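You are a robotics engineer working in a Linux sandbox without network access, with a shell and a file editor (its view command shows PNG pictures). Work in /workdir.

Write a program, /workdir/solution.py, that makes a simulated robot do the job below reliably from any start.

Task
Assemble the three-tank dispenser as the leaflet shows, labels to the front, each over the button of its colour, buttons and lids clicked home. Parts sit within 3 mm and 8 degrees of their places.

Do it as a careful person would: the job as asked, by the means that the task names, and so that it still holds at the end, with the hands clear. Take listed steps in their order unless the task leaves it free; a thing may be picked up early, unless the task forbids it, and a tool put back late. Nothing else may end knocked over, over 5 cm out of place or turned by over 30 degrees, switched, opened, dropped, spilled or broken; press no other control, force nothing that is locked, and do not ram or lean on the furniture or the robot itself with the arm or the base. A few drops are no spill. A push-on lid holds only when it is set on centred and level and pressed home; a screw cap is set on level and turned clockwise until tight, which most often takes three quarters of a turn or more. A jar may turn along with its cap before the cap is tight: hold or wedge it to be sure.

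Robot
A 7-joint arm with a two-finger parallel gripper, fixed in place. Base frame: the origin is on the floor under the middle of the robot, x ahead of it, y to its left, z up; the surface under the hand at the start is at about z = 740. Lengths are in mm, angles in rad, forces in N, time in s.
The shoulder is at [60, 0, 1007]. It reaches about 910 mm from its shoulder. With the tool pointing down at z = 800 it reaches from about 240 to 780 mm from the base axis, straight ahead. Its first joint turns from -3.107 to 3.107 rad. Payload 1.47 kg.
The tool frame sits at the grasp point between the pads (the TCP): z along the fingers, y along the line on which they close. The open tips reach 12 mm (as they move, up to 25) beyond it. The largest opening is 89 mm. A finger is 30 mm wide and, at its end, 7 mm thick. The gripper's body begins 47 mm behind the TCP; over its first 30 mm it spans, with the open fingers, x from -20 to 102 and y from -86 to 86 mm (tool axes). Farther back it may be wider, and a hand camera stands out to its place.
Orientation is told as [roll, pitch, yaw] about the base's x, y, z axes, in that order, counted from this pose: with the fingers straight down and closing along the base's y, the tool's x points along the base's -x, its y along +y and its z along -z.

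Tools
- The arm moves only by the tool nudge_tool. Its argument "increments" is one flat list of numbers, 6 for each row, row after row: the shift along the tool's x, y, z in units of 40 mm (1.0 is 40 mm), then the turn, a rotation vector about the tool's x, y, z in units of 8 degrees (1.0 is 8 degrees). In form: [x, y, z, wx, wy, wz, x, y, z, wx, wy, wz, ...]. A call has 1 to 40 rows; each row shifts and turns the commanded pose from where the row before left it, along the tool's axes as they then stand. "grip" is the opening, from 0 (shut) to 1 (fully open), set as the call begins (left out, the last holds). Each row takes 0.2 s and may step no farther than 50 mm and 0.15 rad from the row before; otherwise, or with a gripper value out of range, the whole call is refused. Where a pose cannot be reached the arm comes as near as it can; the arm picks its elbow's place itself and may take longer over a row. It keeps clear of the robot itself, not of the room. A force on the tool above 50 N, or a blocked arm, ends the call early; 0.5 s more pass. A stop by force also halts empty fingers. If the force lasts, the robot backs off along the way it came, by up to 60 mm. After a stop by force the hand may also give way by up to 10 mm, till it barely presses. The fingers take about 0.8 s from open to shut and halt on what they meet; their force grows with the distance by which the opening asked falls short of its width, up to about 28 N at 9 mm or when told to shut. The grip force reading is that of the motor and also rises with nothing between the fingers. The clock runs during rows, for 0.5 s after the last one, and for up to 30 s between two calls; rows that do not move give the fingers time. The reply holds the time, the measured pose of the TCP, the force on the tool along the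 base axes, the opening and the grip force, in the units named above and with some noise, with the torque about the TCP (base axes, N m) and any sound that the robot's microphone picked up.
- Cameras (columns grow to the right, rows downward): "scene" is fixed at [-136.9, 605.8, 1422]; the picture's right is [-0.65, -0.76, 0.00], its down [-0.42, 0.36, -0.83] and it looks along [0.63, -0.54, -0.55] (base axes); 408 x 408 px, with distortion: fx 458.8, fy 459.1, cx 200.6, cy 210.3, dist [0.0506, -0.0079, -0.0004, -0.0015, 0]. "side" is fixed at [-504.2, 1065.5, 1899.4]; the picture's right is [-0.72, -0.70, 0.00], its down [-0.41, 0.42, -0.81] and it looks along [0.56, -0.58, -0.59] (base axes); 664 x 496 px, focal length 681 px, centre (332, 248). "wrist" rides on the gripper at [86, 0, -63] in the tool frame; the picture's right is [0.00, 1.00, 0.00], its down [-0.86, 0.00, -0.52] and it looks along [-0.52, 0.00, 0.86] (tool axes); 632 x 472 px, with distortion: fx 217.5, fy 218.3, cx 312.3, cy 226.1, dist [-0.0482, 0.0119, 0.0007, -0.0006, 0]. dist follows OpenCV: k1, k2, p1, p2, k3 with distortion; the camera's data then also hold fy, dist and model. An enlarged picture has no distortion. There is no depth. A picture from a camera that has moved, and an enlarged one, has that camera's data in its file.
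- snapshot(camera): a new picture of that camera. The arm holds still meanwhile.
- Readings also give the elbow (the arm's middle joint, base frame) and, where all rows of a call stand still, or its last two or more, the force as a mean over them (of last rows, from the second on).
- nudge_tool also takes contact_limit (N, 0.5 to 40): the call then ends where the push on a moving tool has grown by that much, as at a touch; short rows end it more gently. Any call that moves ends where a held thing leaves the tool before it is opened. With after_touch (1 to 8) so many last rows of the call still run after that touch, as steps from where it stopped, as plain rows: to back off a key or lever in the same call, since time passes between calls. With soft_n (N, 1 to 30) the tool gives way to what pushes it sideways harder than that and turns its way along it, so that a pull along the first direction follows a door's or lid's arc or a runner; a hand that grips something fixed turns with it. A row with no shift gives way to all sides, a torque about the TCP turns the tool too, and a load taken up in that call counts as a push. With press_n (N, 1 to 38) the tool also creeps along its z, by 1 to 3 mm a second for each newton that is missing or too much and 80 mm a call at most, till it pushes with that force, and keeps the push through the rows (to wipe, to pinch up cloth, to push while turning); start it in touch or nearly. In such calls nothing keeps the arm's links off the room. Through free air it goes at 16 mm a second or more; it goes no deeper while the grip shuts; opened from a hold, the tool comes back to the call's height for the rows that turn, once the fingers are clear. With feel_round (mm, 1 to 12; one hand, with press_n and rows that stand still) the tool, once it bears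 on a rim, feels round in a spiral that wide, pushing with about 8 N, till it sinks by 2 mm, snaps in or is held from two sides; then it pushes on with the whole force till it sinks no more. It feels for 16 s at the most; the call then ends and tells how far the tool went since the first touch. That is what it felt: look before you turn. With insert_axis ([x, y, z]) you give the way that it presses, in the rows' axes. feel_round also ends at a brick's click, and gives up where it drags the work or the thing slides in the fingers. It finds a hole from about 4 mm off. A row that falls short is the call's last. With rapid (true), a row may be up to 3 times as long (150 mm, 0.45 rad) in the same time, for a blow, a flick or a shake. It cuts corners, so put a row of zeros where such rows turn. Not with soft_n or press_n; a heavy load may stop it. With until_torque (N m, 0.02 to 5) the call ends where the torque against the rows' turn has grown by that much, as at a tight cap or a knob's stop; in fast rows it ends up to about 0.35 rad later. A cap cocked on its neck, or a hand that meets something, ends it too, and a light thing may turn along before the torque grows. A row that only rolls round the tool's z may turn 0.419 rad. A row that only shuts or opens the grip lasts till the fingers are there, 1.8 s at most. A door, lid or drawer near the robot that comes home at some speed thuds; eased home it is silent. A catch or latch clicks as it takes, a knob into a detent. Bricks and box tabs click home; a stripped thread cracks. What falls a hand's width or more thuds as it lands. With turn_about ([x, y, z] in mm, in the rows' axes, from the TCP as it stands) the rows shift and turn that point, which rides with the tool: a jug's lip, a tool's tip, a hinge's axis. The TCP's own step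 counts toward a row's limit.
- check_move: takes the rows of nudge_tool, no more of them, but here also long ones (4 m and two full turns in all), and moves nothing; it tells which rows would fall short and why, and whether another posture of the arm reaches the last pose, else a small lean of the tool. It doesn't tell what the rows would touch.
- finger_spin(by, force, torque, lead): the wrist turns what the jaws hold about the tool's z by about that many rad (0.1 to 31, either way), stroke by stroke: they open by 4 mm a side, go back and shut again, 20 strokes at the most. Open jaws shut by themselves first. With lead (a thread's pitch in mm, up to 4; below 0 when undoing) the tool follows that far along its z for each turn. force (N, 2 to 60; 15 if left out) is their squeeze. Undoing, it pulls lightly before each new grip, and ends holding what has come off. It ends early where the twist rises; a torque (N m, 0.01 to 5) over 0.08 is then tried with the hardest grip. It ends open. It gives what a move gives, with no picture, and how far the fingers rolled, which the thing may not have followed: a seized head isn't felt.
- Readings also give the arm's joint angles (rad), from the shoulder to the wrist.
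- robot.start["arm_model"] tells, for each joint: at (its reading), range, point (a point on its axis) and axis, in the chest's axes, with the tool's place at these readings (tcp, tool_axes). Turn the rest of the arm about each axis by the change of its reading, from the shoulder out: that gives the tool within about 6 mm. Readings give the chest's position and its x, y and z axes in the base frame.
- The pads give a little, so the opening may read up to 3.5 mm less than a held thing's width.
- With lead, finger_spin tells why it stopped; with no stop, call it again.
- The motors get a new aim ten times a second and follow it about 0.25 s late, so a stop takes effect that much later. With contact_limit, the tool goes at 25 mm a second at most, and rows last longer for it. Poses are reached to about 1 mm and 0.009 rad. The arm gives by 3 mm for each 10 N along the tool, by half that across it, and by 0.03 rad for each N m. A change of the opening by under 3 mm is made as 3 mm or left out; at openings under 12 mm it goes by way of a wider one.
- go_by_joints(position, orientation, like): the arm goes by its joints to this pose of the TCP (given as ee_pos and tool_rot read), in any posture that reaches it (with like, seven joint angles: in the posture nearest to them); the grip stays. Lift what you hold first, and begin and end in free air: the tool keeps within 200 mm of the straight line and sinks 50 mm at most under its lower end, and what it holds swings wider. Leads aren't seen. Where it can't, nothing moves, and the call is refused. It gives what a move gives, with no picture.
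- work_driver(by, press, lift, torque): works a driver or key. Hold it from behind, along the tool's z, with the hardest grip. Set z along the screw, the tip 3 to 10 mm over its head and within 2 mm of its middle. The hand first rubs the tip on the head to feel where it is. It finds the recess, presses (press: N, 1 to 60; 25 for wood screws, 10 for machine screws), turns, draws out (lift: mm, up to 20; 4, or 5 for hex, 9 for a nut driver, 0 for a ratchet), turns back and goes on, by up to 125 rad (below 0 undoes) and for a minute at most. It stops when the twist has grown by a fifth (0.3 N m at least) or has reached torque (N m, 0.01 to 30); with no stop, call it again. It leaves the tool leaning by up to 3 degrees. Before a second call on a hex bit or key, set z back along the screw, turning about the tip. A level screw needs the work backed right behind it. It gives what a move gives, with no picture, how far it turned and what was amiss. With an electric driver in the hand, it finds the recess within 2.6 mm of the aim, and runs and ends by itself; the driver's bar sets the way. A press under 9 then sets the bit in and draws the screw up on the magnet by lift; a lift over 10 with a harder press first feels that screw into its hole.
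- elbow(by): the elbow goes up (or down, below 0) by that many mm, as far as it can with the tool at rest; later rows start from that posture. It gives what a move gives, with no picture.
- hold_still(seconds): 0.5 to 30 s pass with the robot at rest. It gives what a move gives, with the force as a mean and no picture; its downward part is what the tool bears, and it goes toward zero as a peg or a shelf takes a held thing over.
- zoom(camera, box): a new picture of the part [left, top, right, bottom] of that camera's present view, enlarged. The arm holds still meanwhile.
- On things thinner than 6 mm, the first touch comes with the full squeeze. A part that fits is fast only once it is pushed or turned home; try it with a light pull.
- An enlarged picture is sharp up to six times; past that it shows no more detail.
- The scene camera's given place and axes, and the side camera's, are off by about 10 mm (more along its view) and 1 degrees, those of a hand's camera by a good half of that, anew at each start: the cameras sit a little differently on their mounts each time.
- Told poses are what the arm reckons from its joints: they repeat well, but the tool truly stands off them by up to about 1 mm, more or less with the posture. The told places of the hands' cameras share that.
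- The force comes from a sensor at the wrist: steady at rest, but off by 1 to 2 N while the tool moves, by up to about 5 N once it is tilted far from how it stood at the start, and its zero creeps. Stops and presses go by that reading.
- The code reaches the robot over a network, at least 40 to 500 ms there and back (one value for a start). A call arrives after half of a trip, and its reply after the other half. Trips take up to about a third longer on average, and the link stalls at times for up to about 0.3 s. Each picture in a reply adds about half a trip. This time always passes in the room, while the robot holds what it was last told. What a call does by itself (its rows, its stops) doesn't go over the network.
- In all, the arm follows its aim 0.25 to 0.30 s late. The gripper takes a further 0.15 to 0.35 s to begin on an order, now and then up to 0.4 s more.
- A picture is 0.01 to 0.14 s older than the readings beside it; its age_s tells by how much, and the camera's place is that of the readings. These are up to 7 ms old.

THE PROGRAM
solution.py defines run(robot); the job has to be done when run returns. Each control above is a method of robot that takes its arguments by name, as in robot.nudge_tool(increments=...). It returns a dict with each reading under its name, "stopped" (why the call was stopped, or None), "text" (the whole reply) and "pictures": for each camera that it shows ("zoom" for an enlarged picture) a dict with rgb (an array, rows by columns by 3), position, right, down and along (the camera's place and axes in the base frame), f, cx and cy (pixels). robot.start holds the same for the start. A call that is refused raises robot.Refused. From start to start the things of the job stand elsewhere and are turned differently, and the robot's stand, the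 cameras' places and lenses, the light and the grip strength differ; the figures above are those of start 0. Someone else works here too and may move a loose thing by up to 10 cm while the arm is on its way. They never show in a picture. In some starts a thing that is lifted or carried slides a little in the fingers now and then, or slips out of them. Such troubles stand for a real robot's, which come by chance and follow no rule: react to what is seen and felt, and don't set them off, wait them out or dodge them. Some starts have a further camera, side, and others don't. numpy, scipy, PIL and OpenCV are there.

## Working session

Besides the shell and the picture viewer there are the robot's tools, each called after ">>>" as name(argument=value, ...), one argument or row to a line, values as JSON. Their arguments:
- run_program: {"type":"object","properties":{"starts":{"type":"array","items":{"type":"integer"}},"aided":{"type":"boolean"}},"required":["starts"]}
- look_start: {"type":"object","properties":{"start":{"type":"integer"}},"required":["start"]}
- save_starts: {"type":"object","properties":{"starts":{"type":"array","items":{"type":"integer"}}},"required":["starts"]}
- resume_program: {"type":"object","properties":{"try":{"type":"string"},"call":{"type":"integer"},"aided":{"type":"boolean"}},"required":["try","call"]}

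Start 0 reads:
t: 0.0
ee_pos: [359.4, 155.9, 1102.8]
tool_rot: [0.002, -0.004, -0.002]
force: [0.0, 0.0, 0.0]
moment: [0.0, 0.0, 0.0]
finger_gap: 88.8
grip_force: 0.1
joint angles: [1.143, -0.548, -0.473, 2.091, -0.241, 1.546, -2.405]
elbow: [35.0, -112.8, 1280.9]
chest position: [0.1, -0.0, 1007.0]
chest axes: [[1.0, -0.0004, 0.0], [0.0004, 1.0, 0.0], [0.0, 0.0, 1.0]]
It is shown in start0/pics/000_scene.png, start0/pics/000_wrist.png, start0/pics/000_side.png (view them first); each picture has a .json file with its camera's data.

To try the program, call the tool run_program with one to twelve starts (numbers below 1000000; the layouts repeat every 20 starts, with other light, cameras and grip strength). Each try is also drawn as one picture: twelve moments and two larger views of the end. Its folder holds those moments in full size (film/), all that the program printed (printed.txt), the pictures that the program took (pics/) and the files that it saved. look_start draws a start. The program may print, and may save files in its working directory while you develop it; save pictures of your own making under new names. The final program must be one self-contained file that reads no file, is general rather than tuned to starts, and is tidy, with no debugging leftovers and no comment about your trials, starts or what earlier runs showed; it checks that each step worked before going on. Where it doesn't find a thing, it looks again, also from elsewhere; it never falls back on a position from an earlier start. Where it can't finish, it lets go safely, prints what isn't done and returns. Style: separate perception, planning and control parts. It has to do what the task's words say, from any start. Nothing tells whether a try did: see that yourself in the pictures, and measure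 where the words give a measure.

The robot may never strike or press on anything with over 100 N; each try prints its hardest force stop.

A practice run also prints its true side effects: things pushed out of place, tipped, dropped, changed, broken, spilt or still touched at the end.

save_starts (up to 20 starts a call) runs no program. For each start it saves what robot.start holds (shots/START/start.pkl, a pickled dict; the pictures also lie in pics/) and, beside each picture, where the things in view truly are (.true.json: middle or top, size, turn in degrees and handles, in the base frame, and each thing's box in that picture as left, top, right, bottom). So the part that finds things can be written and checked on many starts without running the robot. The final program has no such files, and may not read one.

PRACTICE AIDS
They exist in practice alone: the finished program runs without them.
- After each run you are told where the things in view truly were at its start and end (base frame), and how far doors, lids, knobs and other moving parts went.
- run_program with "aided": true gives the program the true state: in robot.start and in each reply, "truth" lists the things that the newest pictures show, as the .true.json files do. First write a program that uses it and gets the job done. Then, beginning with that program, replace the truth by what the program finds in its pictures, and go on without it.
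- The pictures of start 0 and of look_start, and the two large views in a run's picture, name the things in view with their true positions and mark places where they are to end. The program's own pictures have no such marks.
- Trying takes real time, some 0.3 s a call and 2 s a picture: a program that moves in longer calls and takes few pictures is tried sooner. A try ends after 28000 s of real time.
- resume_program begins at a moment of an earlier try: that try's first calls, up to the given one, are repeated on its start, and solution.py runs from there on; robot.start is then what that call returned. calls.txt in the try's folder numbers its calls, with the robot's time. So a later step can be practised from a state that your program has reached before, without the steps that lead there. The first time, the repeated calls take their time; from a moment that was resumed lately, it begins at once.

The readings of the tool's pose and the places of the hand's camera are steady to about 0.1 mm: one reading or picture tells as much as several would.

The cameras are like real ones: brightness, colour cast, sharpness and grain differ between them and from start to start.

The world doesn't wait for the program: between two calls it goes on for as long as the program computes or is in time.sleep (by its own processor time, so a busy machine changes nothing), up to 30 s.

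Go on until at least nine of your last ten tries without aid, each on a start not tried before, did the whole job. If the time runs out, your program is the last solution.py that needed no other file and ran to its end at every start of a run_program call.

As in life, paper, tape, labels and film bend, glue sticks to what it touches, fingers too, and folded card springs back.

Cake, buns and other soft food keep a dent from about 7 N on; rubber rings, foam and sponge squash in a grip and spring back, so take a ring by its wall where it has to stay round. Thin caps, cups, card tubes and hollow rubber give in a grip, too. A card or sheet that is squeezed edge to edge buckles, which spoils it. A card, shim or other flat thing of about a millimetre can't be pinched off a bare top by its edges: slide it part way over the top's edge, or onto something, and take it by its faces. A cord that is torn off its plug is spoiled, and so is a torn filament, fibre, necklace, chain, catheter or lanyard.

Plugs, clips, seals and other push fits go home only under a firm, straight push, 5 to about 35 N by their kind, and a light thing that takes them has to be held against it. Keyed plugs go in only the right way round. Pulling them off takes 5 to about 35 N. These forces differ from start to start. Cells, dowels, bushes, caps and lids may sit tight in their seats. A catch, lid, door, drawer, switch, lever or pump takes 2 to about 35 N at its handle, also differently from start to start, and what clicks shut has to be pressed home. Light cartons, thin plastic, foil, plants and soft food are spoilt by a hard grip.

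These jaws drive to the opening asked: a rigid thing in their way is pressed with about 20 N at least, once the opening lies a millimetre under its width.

```bash
cd /workdir; ls -laR . | head -50; cat start0/pics/*.json; nproc; free -g; python3 -V
```

```text
.:
total 16
drwxr-xr-x  4 agent agent 4096 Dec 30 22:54 .
drwxr-xr-x 22 root  root  4096 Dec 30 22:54 ..
drwxr-xr-x  2 agent agent 4096 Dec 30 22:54 pics
drwxr-xr-x  3 agent agent 4096 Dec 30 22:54 start0

./pics:
total 8
drwxr-xr-x 2 agent agent 4096 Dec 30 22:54 .
drwxr-xr-x 4 agent agent 4096 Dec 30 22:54 ..

./start0:
total 12
drwxr-xr-x 3 agent agent 4096 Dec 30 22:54 .
drwxr-xr-x 4 agent agent 4096 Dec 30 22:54 ..
drwxr-xr-x 2 agent agent 4096 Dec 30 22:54 pics

./start0/pics:
total 1184
drwxr-xr-x 2 agent agent   4096 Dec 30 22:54 .
drwxr-xr-x 3 agent agent   4096 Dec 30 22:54 ..
-rw-r--r-- 1 agent agent    278 Jan  1  1970 000_scene.json
-rw-r--r-- 1 agent agent 272812 Jan  1  1970 000_scene.png
-rw-r--r-- 1 agent agent    198 Jan  1  1970 000_side.json
-rw-r--r-- 1 agent agent 459368 Jan  1  1970 000_side.png
-rw-r--r-- 1 agent agent    272 Jan  1  1970 000_wrist.json
-rw-r--r-- 1 agent agent 451946 Jan  1  1970 000_wrist.png
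{"position": [-136.9, 605.8, 1422.0], "right": [-0.6514, -0.7587, 0.0], "down": [-0.4186, 0.3594, -0.8341], "along": [0.6328, -0.5433, -0.5517], "f": 458.8, "cx": 200.6, "cy": 210.3, "fy": 459.1, "dist": [0.0506, -0.0079, -0.0004, -0.0015, 0], "model": "radial", "age_s": 0.019}{"position": [-504.2, 1065.5, 1899.4], "right": [-0.7187, -0.6954, 0.0], "down": [-0.4094, 0.4231, -0.8083], "along": [0.5621, -0.5809, -0.5887], "f": 681.4, "cx": 332.0, "cy": 248.0, "age_s": 0.04}{"position": [273.0, 156.1, 1166.6], "right": [0.0012, 1.0, 0.0012], "down": [0.8543, -0.0017, 0.5199], "along": [0.5199, 0.0004, -0.8543], "f": 217.5, "cx": 312.3, "cy": 226.1, "fy": 218.3, "dist": [-0.0482, 0.0119, 0.0007, -0.0006, 0], "model": "radial", "age_s": 0.028}2
               total        used        free      shared  buff/cache   available
Mem:               3           0           3           0           0           3
Swap:              0           0           0
Python 3.13.15
```

View /workdir/start0/pics/000_scene.png

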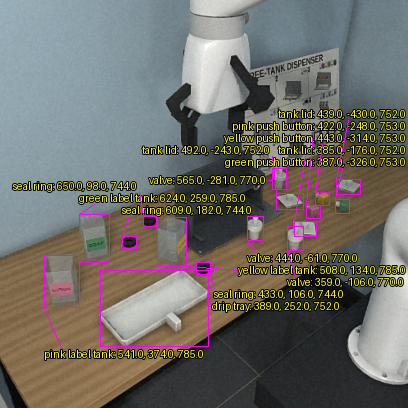

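View /workdir/start0/pics/000_wrist.png

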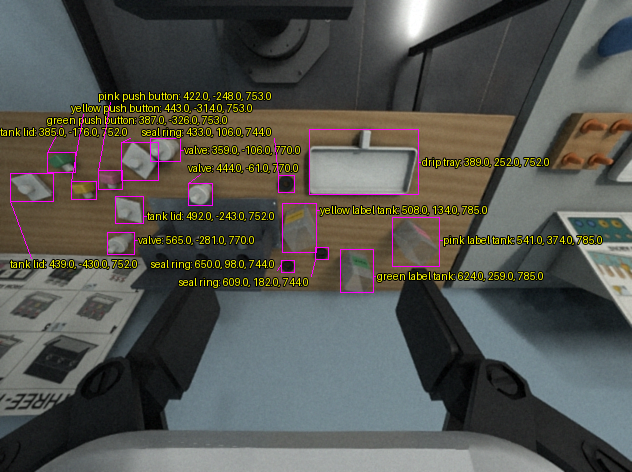

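View /workdir/start0/pics/000_side.png

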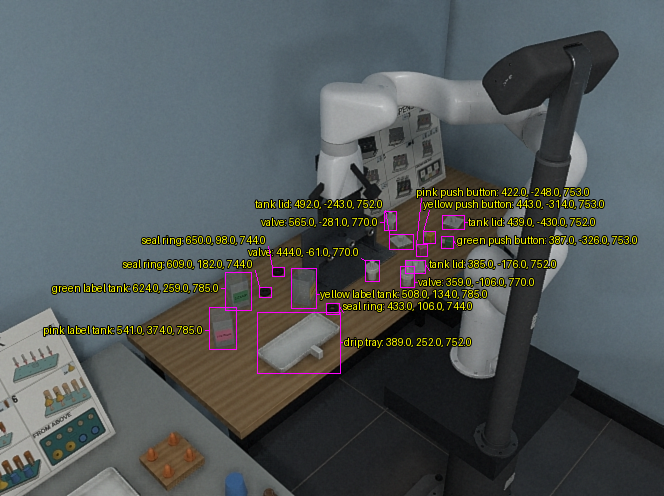

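>>> save_starts(
  starts=[0,1,2,3,4,5,6,7,8,9,10,11,12,13,14,15,16,17,18,19],
)

```text
shots/0: start.pkl, pics/000_scene.true.json, pics/000_wrist.true.json, pics/000_side.true.json
shots/1: start.pkl, pics/000_scene.true.json, pics/000_wrist.true.json, pics/000_side.true.json
shots/2: start.pkl, pics/000_scene.true.json, pics/000_wrist.true.json, pics/000_side.true.json
shots/3: start.pkl, pics/000_scene.true.json, pics/000_wrist.true.json, pics/000_side.true.json
shots/4: start.pkl, pics/000_scene.true.json, pics/000_wrist.true.json, pics/000_side.true.json
shots/5: start.pkl, pics/000_scene.true.json, pics/000_wrist.true.json, pics/000_side.true.json
shots/6: start.pkl, pics/000_scene.true.json, pics/000_wrist.true.json, pics/000_side.true.json
shots/7: start.pkl, pics/000_scene.true.json, pics/000_wrist.true.json, pics/000_side.true.json
shots/8: start.pkl, pics/000_scene.true.json, pics/000_wrist.true.json, pics/000_side.true.json
shots/9: start.pkl, pics/000_scene.true.json, pics/000_wrist.true.json, pics/000_side.true.json
shots/10: start.pkl, pics/000_scene.true.json, pics/000_wrist.true.json, pics/000_side.true.json
shots/11: start.pkl, pics/000_scene.true.json, pics/000_wrist.true.json, pics/000_side.true.json
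shots/12: start.pkl, pics/000_scene.true.json, pics/000_wrist.true.json, pics/000_side.true.json
shots/13: start.pkl, pics/000_scene.true.json, pics/000_wrist.true.json, pics/000_side.true.json
shots/14: start.pkl, pics/000_scene.true.json, pics/000_wrist.true.json, pics/000_side.true.json
shots/15: start.pkl, pics/000_scene.true.json, pics/000_wrist.true.json, pics/000_side.true.json
shots/16: start.pkl, pics/000_scene.true.json, pics/000_wrist.true.json, pics/000_side.true.json
shots/17: start.pkl, pics/000_scene.true.json, pics/000_wrist.true.json, pics/000_side.true.json
shots/18: start.pkl, pics/000_scene.true.json, pics/000_wrist.true.json, pics/000_side.true.json
shots/19: start.pkl, pics/000_scene.true.json, pics/000_wrist.true.json, pics/000_side.true.json
```

>>> look_start(
  start=1,
)

```text
t: 0.0
ee_pos: [449.8, -25.5, 1047.5]
tool_rot: [-0.002, -0.002, -0.002]
force: [0.0, 0.0, 0.0]
moment: [0.0, 0.0, 0.0]
finger_gap: 88.8
grip_force: 0.1
joint angles: [1.367, -0.799, -1.007, 2.068, -0.653, 1.574, -2.611]
elbow: [64.9, -196.0, 1230.8]
chest position: [-0.0, 0.1, 1006.9]
chest axes: [[1.0, -0.0004, 0.0], [0.0004, 1.0, 0.0], [0.0, 0.0, 1.0]]
pictures: runs/002_start1/pics/000_scene.png, runs/002_start1/pics/000_wrist.png, runs/002_start1/pics/000_side.png
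```

```bash
cd /workdir; ls -R shots/0 runs; cat shots/0/pics/000_wrist.true.json; echo; python3 -c "
import pickle
d=pickle.load(open('shots/0/start.pkl','rb'))
for k,v in d.items():
    if k=='pictures':
        for c,p in v.items():
            print(c,{a:(b if a!='rgb' else b.shape) for a,b in p.items()})
    else: print(k,repr(v))
"; pip list 2>/dev/null
```

```text
runs:
002_start1

runs/002_start1:
pics

runs/002_start1/pics:
000_scene.json
000_scene.png
000_side.json
000_side.png
000_wrist.json
000_wrist.png

shots/0:
pics
start.pkl

shots/0/pics:
000_scene.json
000_scene.png
000_scene.true.json
000_side.json
000_side.png
000_side.true.json
000_wrist.json
000_wrist.png
000_wrist.true.json
{"time_s": 0.0, "things": [{"name": "drip tray", "centre": [389.0, 252.0, 752.0], "size": [200.0, 120.0, 24.0], "yaw": -90.0, "tilt": 0, "foot_top_z": [740.0, 764.0], "box": [309, 129, 418, 194]}, {"name": "valve", "centre": [565.0, -281.0, 770.0], "size": [36.0, 36.0, 60.0], "yaw": -42.0, "tilt": 0, "foot_top_z": [740.0, 800.0], "box": [107, 232, 134, 254]}, {"name": "seal ring", "centre": [609.0, 182.0, 744.0], "size": [32.0, 32.0, 8.0], "yaw": -131.0, "tilt": 0, "foot_top_z": [740.0, 748.0], "box": [315, 247, 328, 259]}, {"name": "green label tank", "centre": [624.0, 259.0, 785.0], "size": [50.0, 50.0, 90.0], "yaw": -110.0, "tilt": 0, "foot_top_z": [740.0, 830.0], "box": [340, 249, 373, 292]}, {"name": "valve", "centre": [444.0, -61.0, 770.0], "size": [36.0, 36.0, 60.0], "yaw": -110.0, "tilt": 0, "foot_top_z": [740.0, 800.0], "box": [188, 183, 212, 205]}, {"name": "seal ring", "centre": [650.0, 98.0, 744.0], "size": [32.0, 32.0, 8.0], "yaw": -12.0, "tilt": 0, "foot_top_z": [740.0, 748.0], "box": [281, 260, 294, 272]}, {"name": "yellow label tank", "centre": [508.0, 134.0, 785.0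], "size": [50.0, 50.0, 90.0], "yaw": -65.0, "tilt": 0, "foot_top_z": [740.0, 830.0], "box": [282, 203, 316, 252]}, {"name": "valve", "centre": [359.0, -106.0, 770.0], "size": [36.0, 36.0, 60.0], "yaw": 175.0, "tilt": 0, "foot_top_z": [740.0, 800.0], "box": [150, 138, 180, 161]}, {"name": "seal ring", "centre": [433.0, 106.0, 744.0], "size": [32.0, 32.0, 8.0], "yaw": 165.0, "tilt": 0, "foot_top_z": [740.0, 748.0], "box": [278, 175, 294, 192]}, {"name": "pink label tank", "centre": [541.0, 374.0, 785.0], "size": [50.0, 50.0, 90.0], "yaw": -121.0, "tilt": 0, "foot_top_z": [740.0, 830.0], "box": [392, 217, 439, 266]}, {"name": "green push button", "centre": [387.0, -326.0, 753.0], "size": [26.0, 26.0, 32.0], "yaw": -69.0, "tilt": 90, "foot_top_z": [740.0, 766.0], "box": [47, 152, 75, 172]}, {"name": "tank lid", "centre": [385.0, -176.0, 752.0], "size": [51.0, 51.0, 25.0], "yaw": -136.0, "tilt": 0, "foot_top_z": [740.0, 765.0], "box": [121, 142, 158, 180]}, {"name": "yellow push button", "centre": [443.0, -314.0, 753.0], "size": [26.0, 26.0, 32.0], "yaw": -86.0, "tilt": 90, "foot_top_z": [740.0, 766.0], "box": [71, 181, 96, 199]}, {"name": "tank lid", "centre": [492.0, -243.0, 752.0], "size": [51.0, 51.0, 25.0], "yaw": -107.0, "tilt": 0, "foot_top_z": [740.0, 765.0], "box": [115, 196, 143, 223]}, {"name": "pink push button", "centre": [422.0, -248.0, 753.0], "size": [26.0, 26.0, 32.0], "yaw": -103.0, "tilt": 90, "foot_top_z": [740.0, 766.0], "box": [98, 170, 122, 189]}, {"name": "tank lid", "centre": [439.0, -430.0, 752.0], "size": [51.0, 51.0, 25.0], "yaw": 105.0, "tilt": 0, "foot_top_z": [740.0, 765.0], "box": [10, 173, 53, 201]}]}
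stopped None
text 't: 0.0\nee_pos: [359.4, 155.9, 1102.8]\ntool_rot: [0.002, -0.004, -0.002]\nforce: [0.0, 0.0, 0.0]\nmoment: [0.0, 0.0, 0.0]\nfinger_gap: 88.8\ngrip_force: 0.1\njoint angles: [1.143, -0.548, -0.473, 2.091, -0.241, 1.546, -2.405]\nelbow: [35.0, -112.8, 1280.9]\nchest position: [0.1, -0.0, 1007.0]\nchest axes: [[1.0, -0.0004, 0.0], [0.0004, 1.0, 0.0], [0.0, 0.0, 1.0]]'
t 0.0
ee_pos [359.4, 155.9, 1102.8]
tool_rot [0.002, -0.004, -0.002]
force [0.0, 0.0, 0.0]
moment [0.0, 0.0, 0.0]
finger_gap 88.8
grip_force 0.1
joint angles [1.143, -0.548, -0.473, 2.091, -0.241, 1.546, -2.405]
elbow [35.0, -112.8, 1280.9]
chest position [0.1, -0.0, 1007.0]
chest axes [[1.0, -0.0004, 0.0], [0.0004, 1.0, 0.0], [0.0, 0.0, 1.0]]
scene {'position': array([-136.9,  605.8, 1422. ]), 'right': array([-0.6514, -0.7587,  0.    ]), 'down': array([-0.4186,  0.3594, -0.8341]), 'along': array([ 0.6328, -0.5433, -0.5517]), 'f': 458.8, 'cx': 200.6, 'cy': 210.3, 'fy': 459.1, 'dist': array([ 0.0506, -0.0079, -0.0004, -0.0015,  0.    ]), 'model': 'radial', 'age_s': 0.019, 'rgb': (408, 408, 3)}
wrist {'position': array([ 273. ,  156.1, 1166.6]), 'right': array([0.0012, 1.    , 0.0012]), 'down': array([ 0.8543, -0.0017,  0.5199]), 'along': array([ 5.199e-01,  4.000e-04, -8.543e-01]), 'f': 217.5, 'cx': 312.3, 'cy': 226.1, 'fy': 218.3, 'dist': array([-0.0482,  0.0119,  0.0007, -0.0006,  0.    ]), 'model': 'radial', 'age_s': 0.028, 'rgb': (472, 632, 3)}
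side {'position': array([-504.2, 1065.5, 1899.4]), 'right': array([-0.7187, -0.6954,  0.    ]), 'down': array([-0.4094,  0.4231, -0.8083]), 'along': array([ 0.5621, -0.5809, -0.5887]), 'f': 681.4, 'cx': 332.0, 'cy': 248.0, 'age_s': 0.04, 'rgb': (496, 664, 3)}
arm_model {'at': [1.14267, -0.54803, -0.47316, 2.09021, -0.24086, 1.54654, -2.40454], 'range': [[-3.05433, 3.05433], [-2.02458, 2.05949], [-3.05433, 3.05433], [-0.05236, 3.15905], [-3.05433, 3.05433], [-1.65806, 3.10669], [-3.05433, 3.05433]], 'point': [[60.0, 0.0, 0.0], [60.0, 0.0, 0.0], [-3.4, -138.9, 250.1], [35.0, -112.5, 274.4], [302.3, 104.8, 342.5], [302.3, 104.8, 342.5], [358.9, 155.9, 245.7]], 'axis': [[0.0, 0.0, 1.0], [-0.9098, 0.4151, 0.0], [-0.2163, -0.474, 0.8536], [-0.6483, 0.7234, 0.2374], [0.7411, 0.6711, -0.0211], [-0.6713, 0.7412, -0.0011], [0.0031, 0.0013, -1.0]], 'slides': [False, False, False, False, False, False, False], 'tcp': [359.4, 156.1, 95.9], 'tool_axes': [[-1.0, 0.0011, -0.0031], [0.0011, 1.0, 0.0013], [0.0031, 0.0013, -1.0]]}
```

View /workdir/runs/002_start1/pics/000_wrist.png

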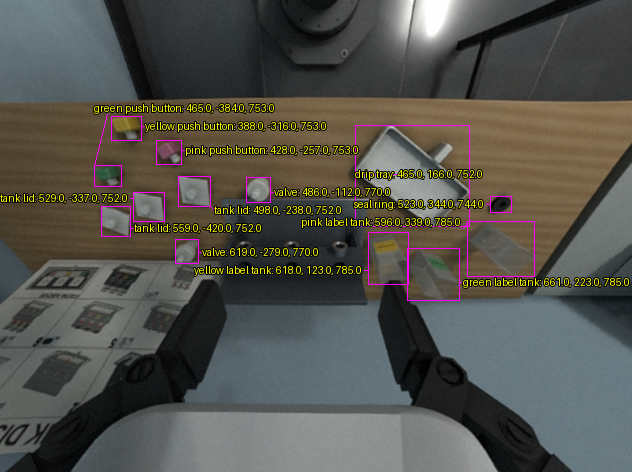

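View /workdir/runs/002_start1/pics/000_scene.png

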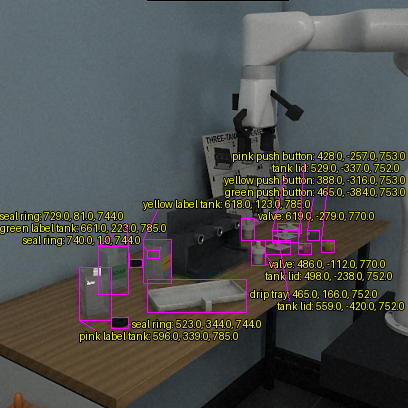

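```bash
cd /workdir; mkdir -p tools view; cat > tools/m1.py <<'E'
import pickle, numpy as np, cv2, json
from PIL import Image
for cam,name in (('wrist','w'),('scene','s')):
    ims=[]
    for s in range(20):
        d=pickle.load(open(f'shots/{s}/start.pkl','rb'))
        p=d['pictures'][cam]
        if cam=='wrist': print(s,d['ee_pos'],d['tool_rot'],list(d['pictures']),p['rgb'].shape,p['f'],p['cx'],p['cy'],p.get('dist'), (p['position']-np.array(d['ee_pos'])).round(1), p['along'])
        else: print(s,p['rgb'].shape,p['f'],p['position'],p['along'])
        im=cv2.resize(p['rgb'],(632,472)) if cam=='wrist' else cv2.resize(p['rgb'],(472,472))
        cv2.putText(im,str(s),(5,25),0,0.8,(255,255,0),2)
        ims.append(im)
    n=3 if cam=='wrist' else 4
    per=n*3
    for k in range(0,20,per):
        part=ims[k:k+per]
        while len(part)<per: part.append(np.zeros_like(ims[0]))
        Image.fromarray(np.vstack([np.hstack(part[i:i+n]) for i in range(0,per,n)])).save(f'view/m_{name}{k}.png')
E
python3 tools/m1.py; ls view
```

```text
0 [359.4, 155.9, 1102.8] [0.002, -0.004, -0.002] ['scene', 'wrist', 'side'] (472, 632, 3) 217.5 312.3 226.1 [-0.0482  0.0119  0.0007 -0.0006  0.    ] [-86.4   0.2  63.8] [ 5.199e-01  4.000e-04 -8.543e-01]
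1 [449.8, -25.5, 1047.5] [-0.002, -0.002, -0.002] ['scene', 'wrist', 'side'] (472, 632, 3) 217.5 312.3 226.1 [-0.0482  0.0119  0.0007 -0.0006  0.    ] [-86.7   0.3  63.9] [ 0.5186 -0.0032 -0.855 ]
2 [335.6, -282.9, 1115.3] [0.0, 0.0, 0.0] ['scene', 'wrist', 'side'] (472, 632, 3) 217.5 312.3 226.1 [-0.0482  0.0119  0.0007 -0.0006  0.    ] [-86.3  -0.2  64.2] [ 5.168e-01 -4.000e-04 -8.561e-01]
3 [368.9, 385.9, 1083.1] [0.002, 0.0, 0.0] ['scene', 'wrist', 'side'] (472, 632, 3) 217.5 312.3 226.1 [-0.0482  0.0119  0.0007 -0.0006  0.    ] [-85.8   0.2  64.1] [ 5.169e-01  6.000e-04 -8.561e-01]
4 [455.3, -176.8, 1082.0] [0.0, 0.0, -0.002] ['scene', 'wrist', 'side'] (472, 632, 3) 217.5 312.3 226.1 [-0.0482  0.0119  0.0007 -0.0006  0.    ] [-86.4   0.   64.1] [ 0.5166 -0.0009 -0.8562]
5 [357.7, 57.1, 1149.2] [0.0, 0.0, 0.0] ['scene', 'wrist', 'side'] (472, 632, 3) 217.5 312.3 226.1 [-0.0482  0.0119  0.0007 -0.0006  0.    ] [-87.6   0.1  63.2] [ 5.166e-01 -1.000e-04 -8.562e-01]
6 [375.5, 362.1, 1114.0] [0.002, 0.0, 0.002] ['scene', 'wrist', 'side'] (472, 632, 3) 217.5 312.3 226.1 [-0.0482  0.0119  0.0007 -0.0006  0.    ] [-86.3   0.   64.2] [ 0.5178  0.001  -0.8555]
7 [330.3, 137.6, 1147.8] [0.0, 0.0, 0.0] ['scene', 'wrist', 'side'] (472, 632, 3) 217.5 312.3 226.1 [-0.0482  0.0119  0.0007 -0.0006  0.    ] [-85.7  -0.1  63.6] [ 5.164e-01  8.000e-04 -8.564e-01]
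8 [389.8, 35.8, 1120.6] [0.0, 0.002, 0.0] ['scene', 'wrist', 'side'] (472, 632, 3) 217.5 312.3 226.1 [-0.0482  0.0119  0.0007 -0.0006  0.    ] [-86.3   0.   64. ] [ 5.163e-01  8.000e-04 -8.564e-01]
9 [475.9, -135.4, 1087.4] [0.0, -0.002, -0.001] ['scene', 'wrist', 'side'] (472, 632, 3) 217.5 312.3 226.1 [-0.0482  0.0119  0.0007 -0.0006  0.    ] [-86.2   0.2  63.7] [ 0.5182 -0.001  -0.8552]
10 [415.9, -83.5, 1095.1] [-0.004, 0.002, 0.0] ['scene', 'wrist', 'side'] (472, 632, 3) 217.5 312.3 226.1 [-0.0482  0.0119  0.0007 -0.0006  0.    ] [-85.7   0.1  64.2] [ 0.5161 -0.0025 -0.8565]
11 [290.5, 427.3, 1126.8] [0.0, 0.0, -0.002] ['scene', 'wrist', 'side'] (472, 632, 3) 217.5 312.3 226.1 [-0.0482  0.0119  0.0007 -0.0006  0.    ] [-85.8   0.1  63.7] [ 5.17e-01  3.00e-04 -8.56e-01]
12 [382.5, 86.4, 1140.0] [0.002, -0.004, 0.0] ['scene', 'wrist', 'side'] (472, 632, 3) 217.5 312.3 226.1 [-0.0482  0.0119  0.0007 -0.0006  0.    ] [-86.4  -0.3  63.6] [ 0.5209  0.0024 -0.8537]
13 [439.4, -188.9, 1047.8] [0.004, -0.002, -0.002] ['scene', 'wrist', 'side'] (472, 632, 3) 217.5 312.3 226.1 [-0.0482  0.0119  0.0007 -0.0006  0.    ] [-86.4   0.3  63.9] [ 0.5183  0.003  -0.8552]
14 [363.2, 287.5, 1095.0] [0.0, -0.001, 0.001] ['scene', 'wrist', 'side'] (472, 632, 3) 217.5 312.3 226.1 [-0.0482  0.0119  0.0007 -0.0006  0.    ] [-86.5  -0.2  63.7] [ 0.5191  0.0019 -0.8547]
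15 [321.6, -165.2, 1137.0] [0.002, -0.002, 0.0] ['scene', 'wrist', 'side'] (472, 632, 3) 217.5 312.3 226.1 [-0.0482  0.0119  0.0007 -0.0006  0.    ] [-86.1  -0.1  63.8] [ 0.5191  0.0024 -0.8547]
16 [362.5, 141.6, 1123.1] [0.0, 0.0, 0.0] ['scene', 'wrist', 'side'] (472, 632, 3) 217.5 312.3 226.1 [-0.0482  0.0119  0.0007 -0.0006  0.    ] [-85.6   0.3  63.8] [ 0.5174 -0.0013 -0.8557]
17 [385.6, -255.7, 1146.2] [0.0, 0.0, 0.0] ['scene', 'wrist', 'side'] (472, 632, 3) 217.5 312.3 226.1 [-0.0482  0.0119  0.0007 -0.0006  0.    ] [-86.3  -0.2  63.7] [ 0.5178 -0.0012 -0.8555]
18 [250.9, -286.9, 1150.0] [0.0, 0.0, 0.002] ['scene', 'wrist', 'side'] (472, 632, 3) 217.5 312.3 226.1 [-0.0482  0.0119  0.0007 -0.0006  0.    ] [-86.3   0.1  64. ] [ 5.171e-01  5.000e-04 -8.559e-01]
19 [317.4, -314.7, 1071.2] [-0.002, 0.0, -0.001] ['scene', 'wrist', 'side'] (472, 632, 3) 217.5 312.3 226.1 [-0.0482  0.0119  0.0007 -0.0006  0.    ] [-86.4  -0.1  63.5] [ 0.5184 -0.0017 -0.8551]
0 (408, 408, 3) 458.8 [-136.9  605.8 1422. ] [ 0.6328 -0.5433 -0.5517]
1 (408, 408, 3) 550.6 [-187.9 1038.3 1220.1] [ 0.5751 -0.78   -0.2467]
2 (408, 408, 3) 424.6 [ -21.1  533.6 1631.8] [ 0.4208 -0.4974 -0.7586]
3 (408, 408, 3) 550.6 [-123.4  872.9 1843.5] [ 0.454  -0.5603 -0.6928]
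4 (408, 408, 3) 530.9 [ 634.6 1007.7 1784.3] [-0.1407 -0.703  -0.6972]
5 (408, 408, 3) 533.2 [-102.1  961.4 1673. ] [ 0.3856 -0.7021 -0.5986]
6 (408, 408, 3) 381.0 [ -87.6 -457.3 1766.5] [ 0.4815  0.2822 -0.8298]
7 (408, 408, 3) 439.8 [-372.9  345.8 1620.3] [ 0.6585 -0.0113 -0.7525]
8 (408, 408, 3) 410.0 [  24.8  503.  1723.7] [ 0.4111 -0.4376 -0.7997]
9 (408, 408, 3) 550.6 [  96.8  684.3 2042.8] [ 0.3481 -0.4331 -0.8314]
10 (408, 408, 3) 550.6 [-288.2  983.3 1265.2] [ 0.615  -0.7397 -0.273 ]
11 (408, 408, 3) 453.7 [-153.3 -480.5 1713.6] [ 0.5027  0.3248 -0.8011]
12 (408, 408, 3) 414.0 [  66.  -733.4 1643.9] [ 0.4579  0.4695 -0.755 ]
13 (408, 408, 3) 550.6 [  39.9  750.3 1857.3] [ 0.3661 -0.5662 -0.7385]
14 (408, 408, 3) 411.5 [ 653.5  812.7 1264.6] [-0.2438 -0.8518 -0.4636]
15 (408, 408, 3) 550.6 [ -32.   594.8 1950.9] [ 0.4336 -0.4616 -0.7739]
16 (408, 408, 3) 428.3 [ -92.3  420.  1656.1] [ 0.5035 -0.4139 -0.7584]
17 (408, 408, 3) 550.6 [ 733.7  892.7 1378. ] [-0.1918 -0.8964 -0.3997]
18 (408, 408, 3) 457.7 [  28.9  550.  1571.4] [ 0.4597 -0.5569 -0.6918]
19 (408, 408, 3) 423.5 [ 768.5  303.4 1602.9] [-0.3957 -0.5166 -0.7594]
m_s0.png
m_s12.png
m_w0.png
m_w18.png
m_w9.png
```

View /workdir/view/m_w0.png

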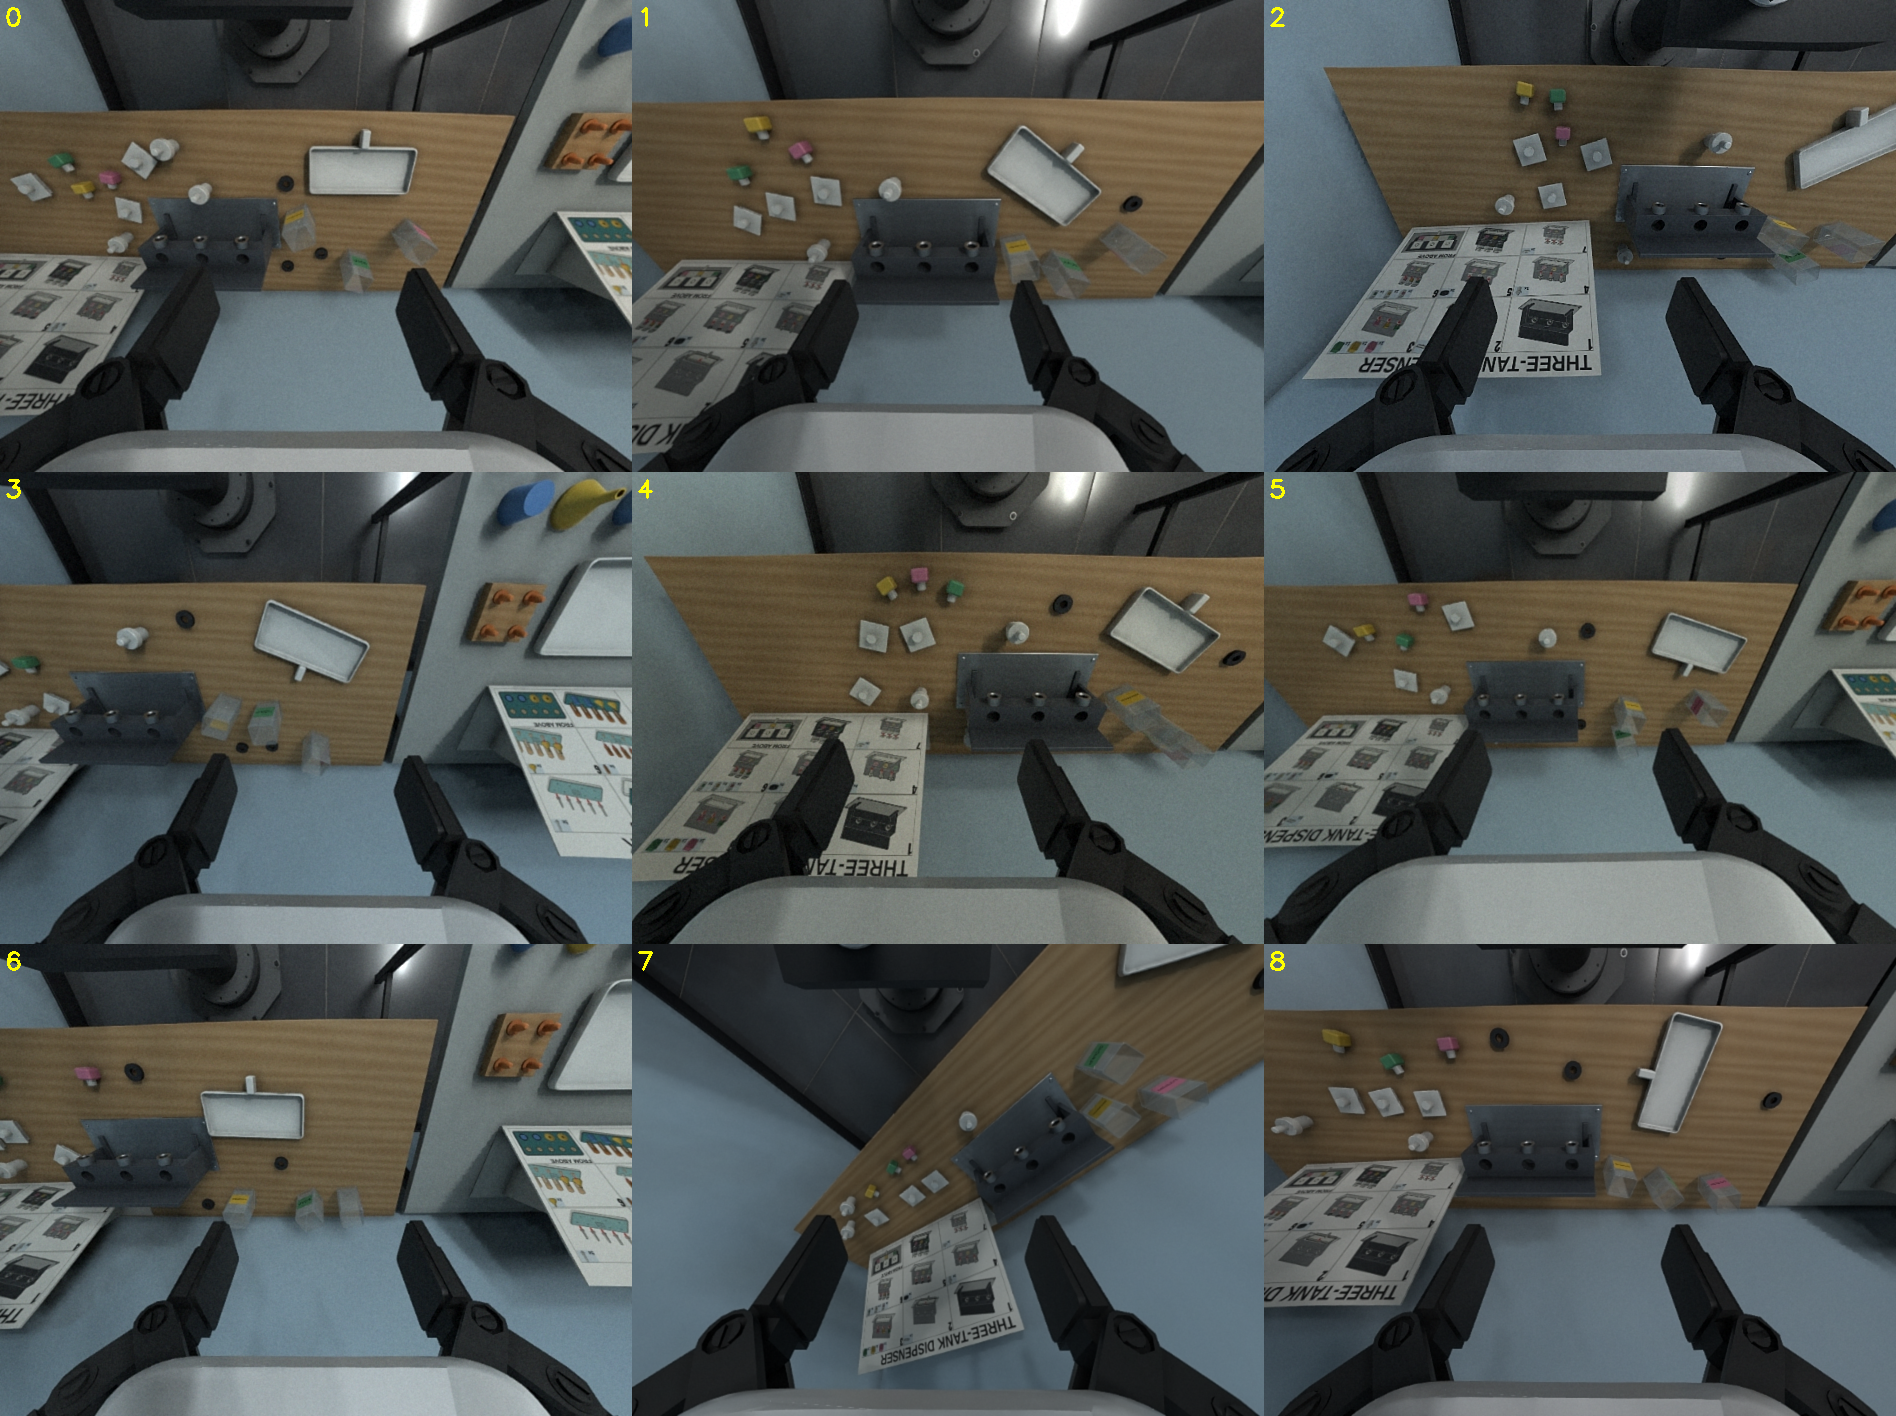

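View /workdir/view/m_s0.png

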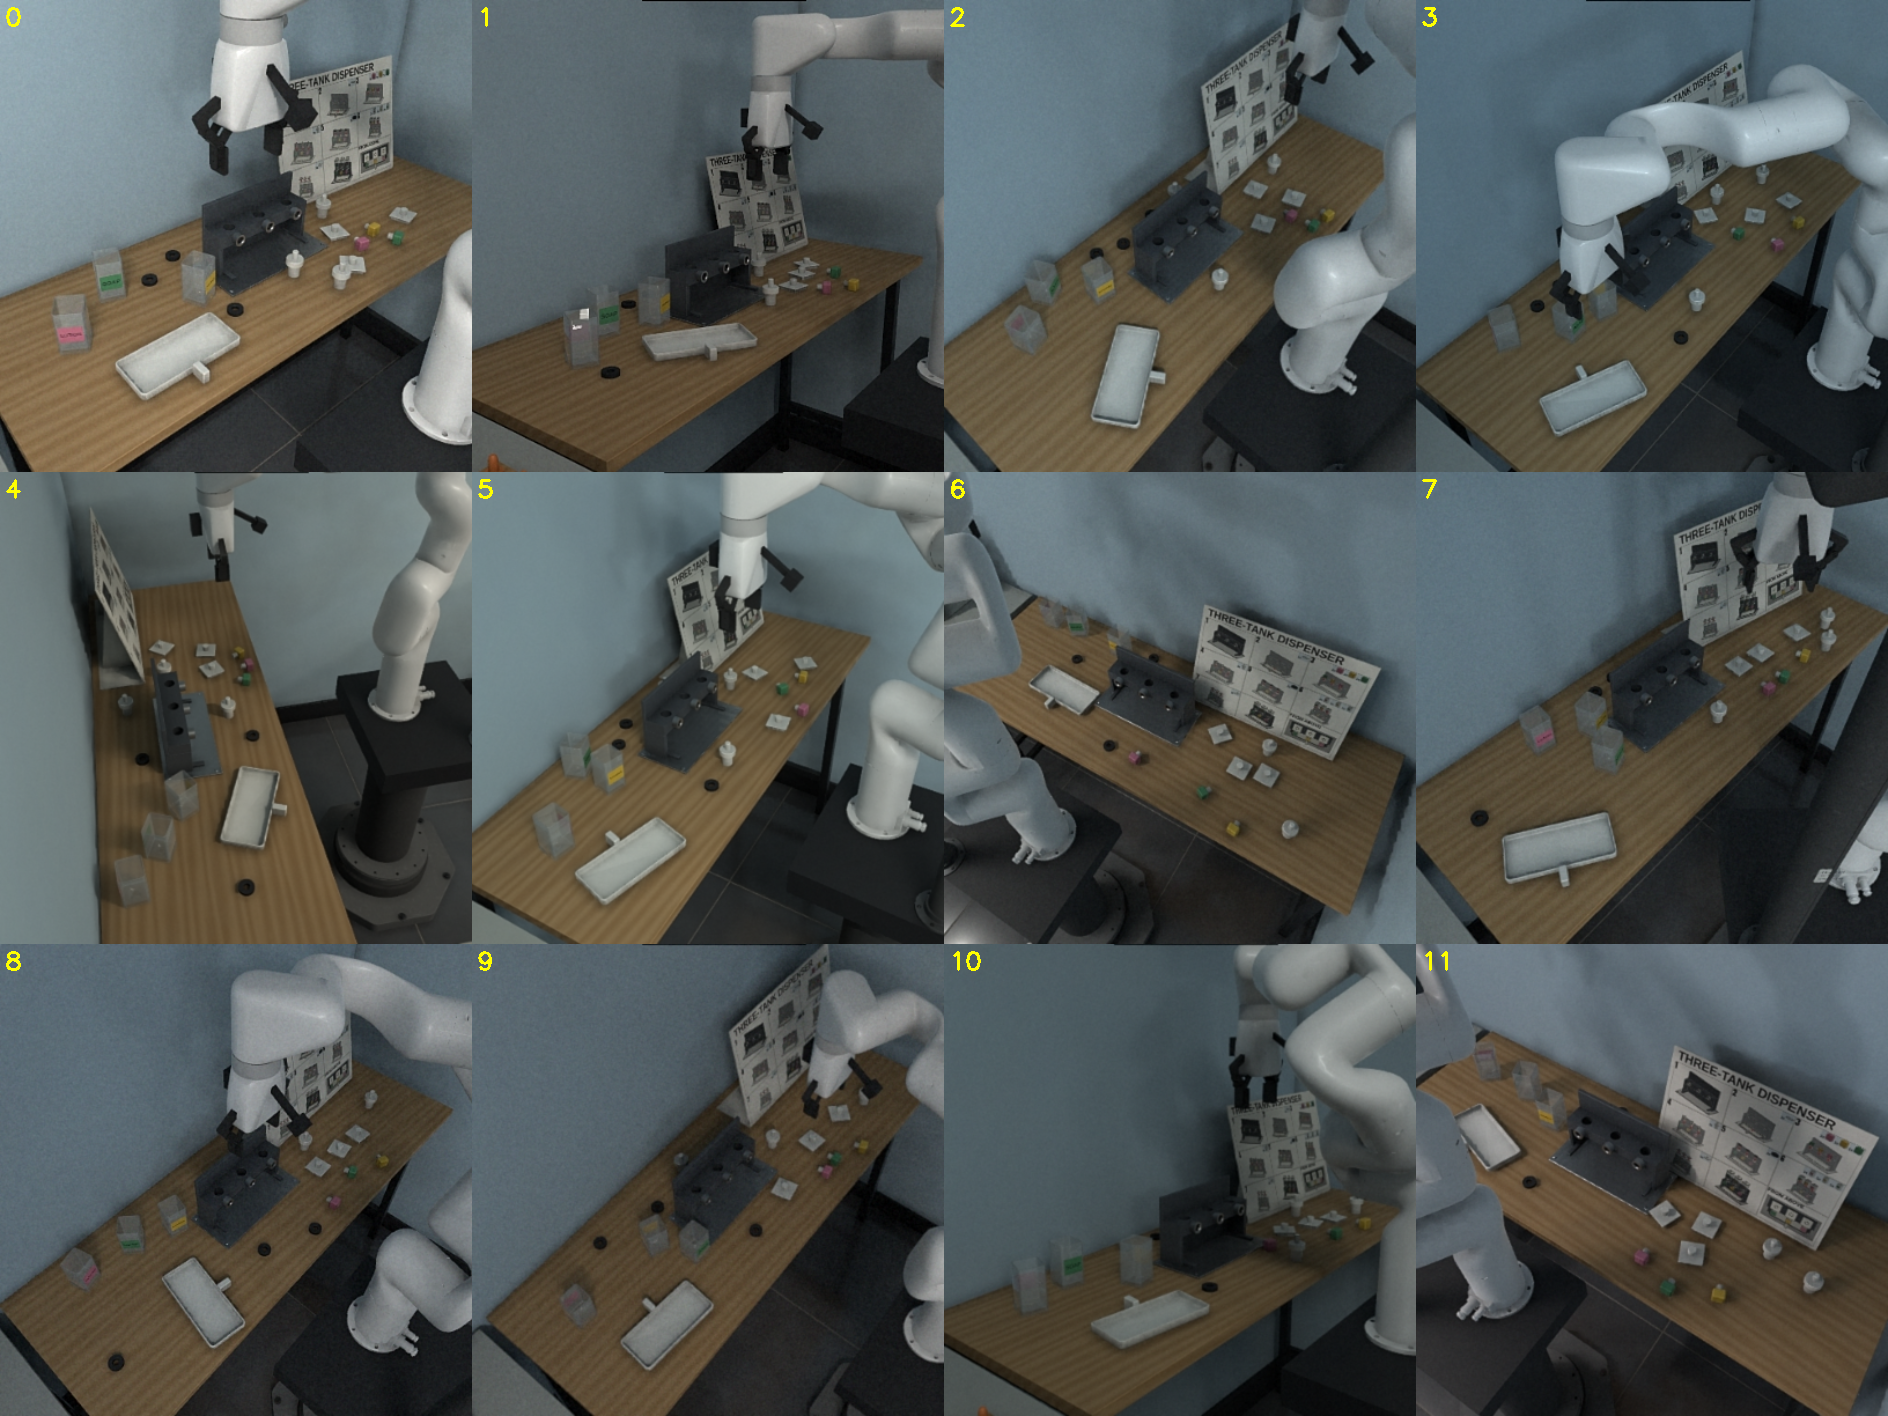

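```bash
cd /workdir; cat > tools/lib0.py <<'E'
import numpy as np, pickle, cv2
from scipy.spatial.transform import Rotation as Rot
R0=np.diag([-1.,1,-1])
def rpy2R(r): return Rot.from_euler('xyz',r).as_matrix()@R0
def R2rpy(R): return Rot.from_matrix(R@R0).as_euler('xyz')
def Rz(a): return Rot.from_euler('z',a).as_matrix()
def ori(yaw=0,pitch=0,roll=0): return rpy2R(np.radians([roll,pitch,yaw]))
class A:
    def __init__(s,robot):
        s.r=robot; s.last=robot.start; s.n=0
        s.p=np.array(s.last['ee_pos']); s.R=rpy2R(s.last['tool_rot'])
    def upd(s,o,v=True):
        s.last=o; s.p=np.array(o['ee_pos']); s.R=rpy2R(o['tool_rot'])
        if v: print('  ',o['text'].replace('\n',' | ')[:700], list(o.get('pictures',{})))
        return o
    def rows(s,p,R,step=40,ang=0.13):
        p=np.array(p,float)
        rv=Rot.from_matrix(s.R.T@R).as_rotvec()
        n=int(max(1,np.ceil(np.linalg.norm(p-s.p)/step),np.ceil(np.linalg.norm(rv)/ang)))
        rows=[];Rc=s.R
        for i in range(n):
            rows.append(list(Rc.T@(p-s.p)/n/40)+list(rv/n/np.radians(8)))
            Rc=Rc@Rot.from_rotvec(rv/n).as_matrix()
        return rows
    def move(s,p,R=None,step=40,**k):
        if R is None: R=s.R
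        rows=s.rows(p,R,step)
        print('move',np.round(p,1),np.degrees(R2rpy(R)).round(1),k)
        for i in range(0,len(rows),40):
            o=s.upd(s.r.nudge_tool(increments=[float(x) for r in rows[i:i+40] for x in r],**k))
            if o['stopped']: break
        return o
    def save(s,o,name):
        pickle.dump({k:v for k,v in o.items()},open(f'{name}.pkl','wb'))
    def snap(s,cam='wrist',name=None):
        o=s.r.snapshot(camera=cam); s.n+=1
        s.save(o,name or f'snap{s.n:02d}'); return o
    def zoom(s,box,cam='wrist',name=None):
        o=s.r.zoom(camera=cam,box=[int(b) for b in box]); s.n+=1
        s.save(o,name or f'snap{s.n:02d}'); return o
def proj(c,P):
    d=np.atleast_2d(P)-c['position']
    x=d@c['right']/(d@c['along']); y=d@c['down']/(d@c['along'])
    k=c.get('dist',np.zeros(5)); r2=x*x+y*y; g=1+k[0]*r2+k[1]*r2*r2
    xd=x*g+2*k[2]*x*y+k[3]*(r2+2*x*x); yd=y*g+k[2]*(r2+2*y*y)+2*k[3]*x*y
    return np.stack([c['f']*xd+c['cx'],c.get('fy',c['f'])*yd+c['cy']],1)
def zoom_at(a,P,rad,cam='wrist',name=None):
    c=a.r.snapshot(camera=cam)['pictures'][cam] if cam not in a.last.get('pictures',{}) else a.last['pictures'][cam]
    u=proj(c,P)[0]; r=rad*c['f']/((np.array(P)-c['position'])@c['along'])
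    return a.zoom([max(0,u[0]-r*1.33),max(0,u[1]-r),min(c['rgb'].shape[1],u[0]+r*1.33),min(c['rgb'].shape[0],u[1]+r)],cam,name)
E
cat tools/lib0.py > solution.py; cat >> solution.py <<'E'
def run(robot):
    a=A(robot)
    print([m for m in dir(robot) if not m.startswith('_')])
    print(robot.start.get('truth'))
    o=a.move([400,-330,1050],ori(0,-45))
    print(o.keys())
    a.snap()
    a.zoom([150,60,480,310])
    o=a.move([450,-330,1000],ori(0,-45))
    a.snap()
    o=a.move([450,-60,1000],ori(0,-15))
    a.snap()
    zoom_at(a,[570,-60,800],130)
E
```

```text
(no output)
```

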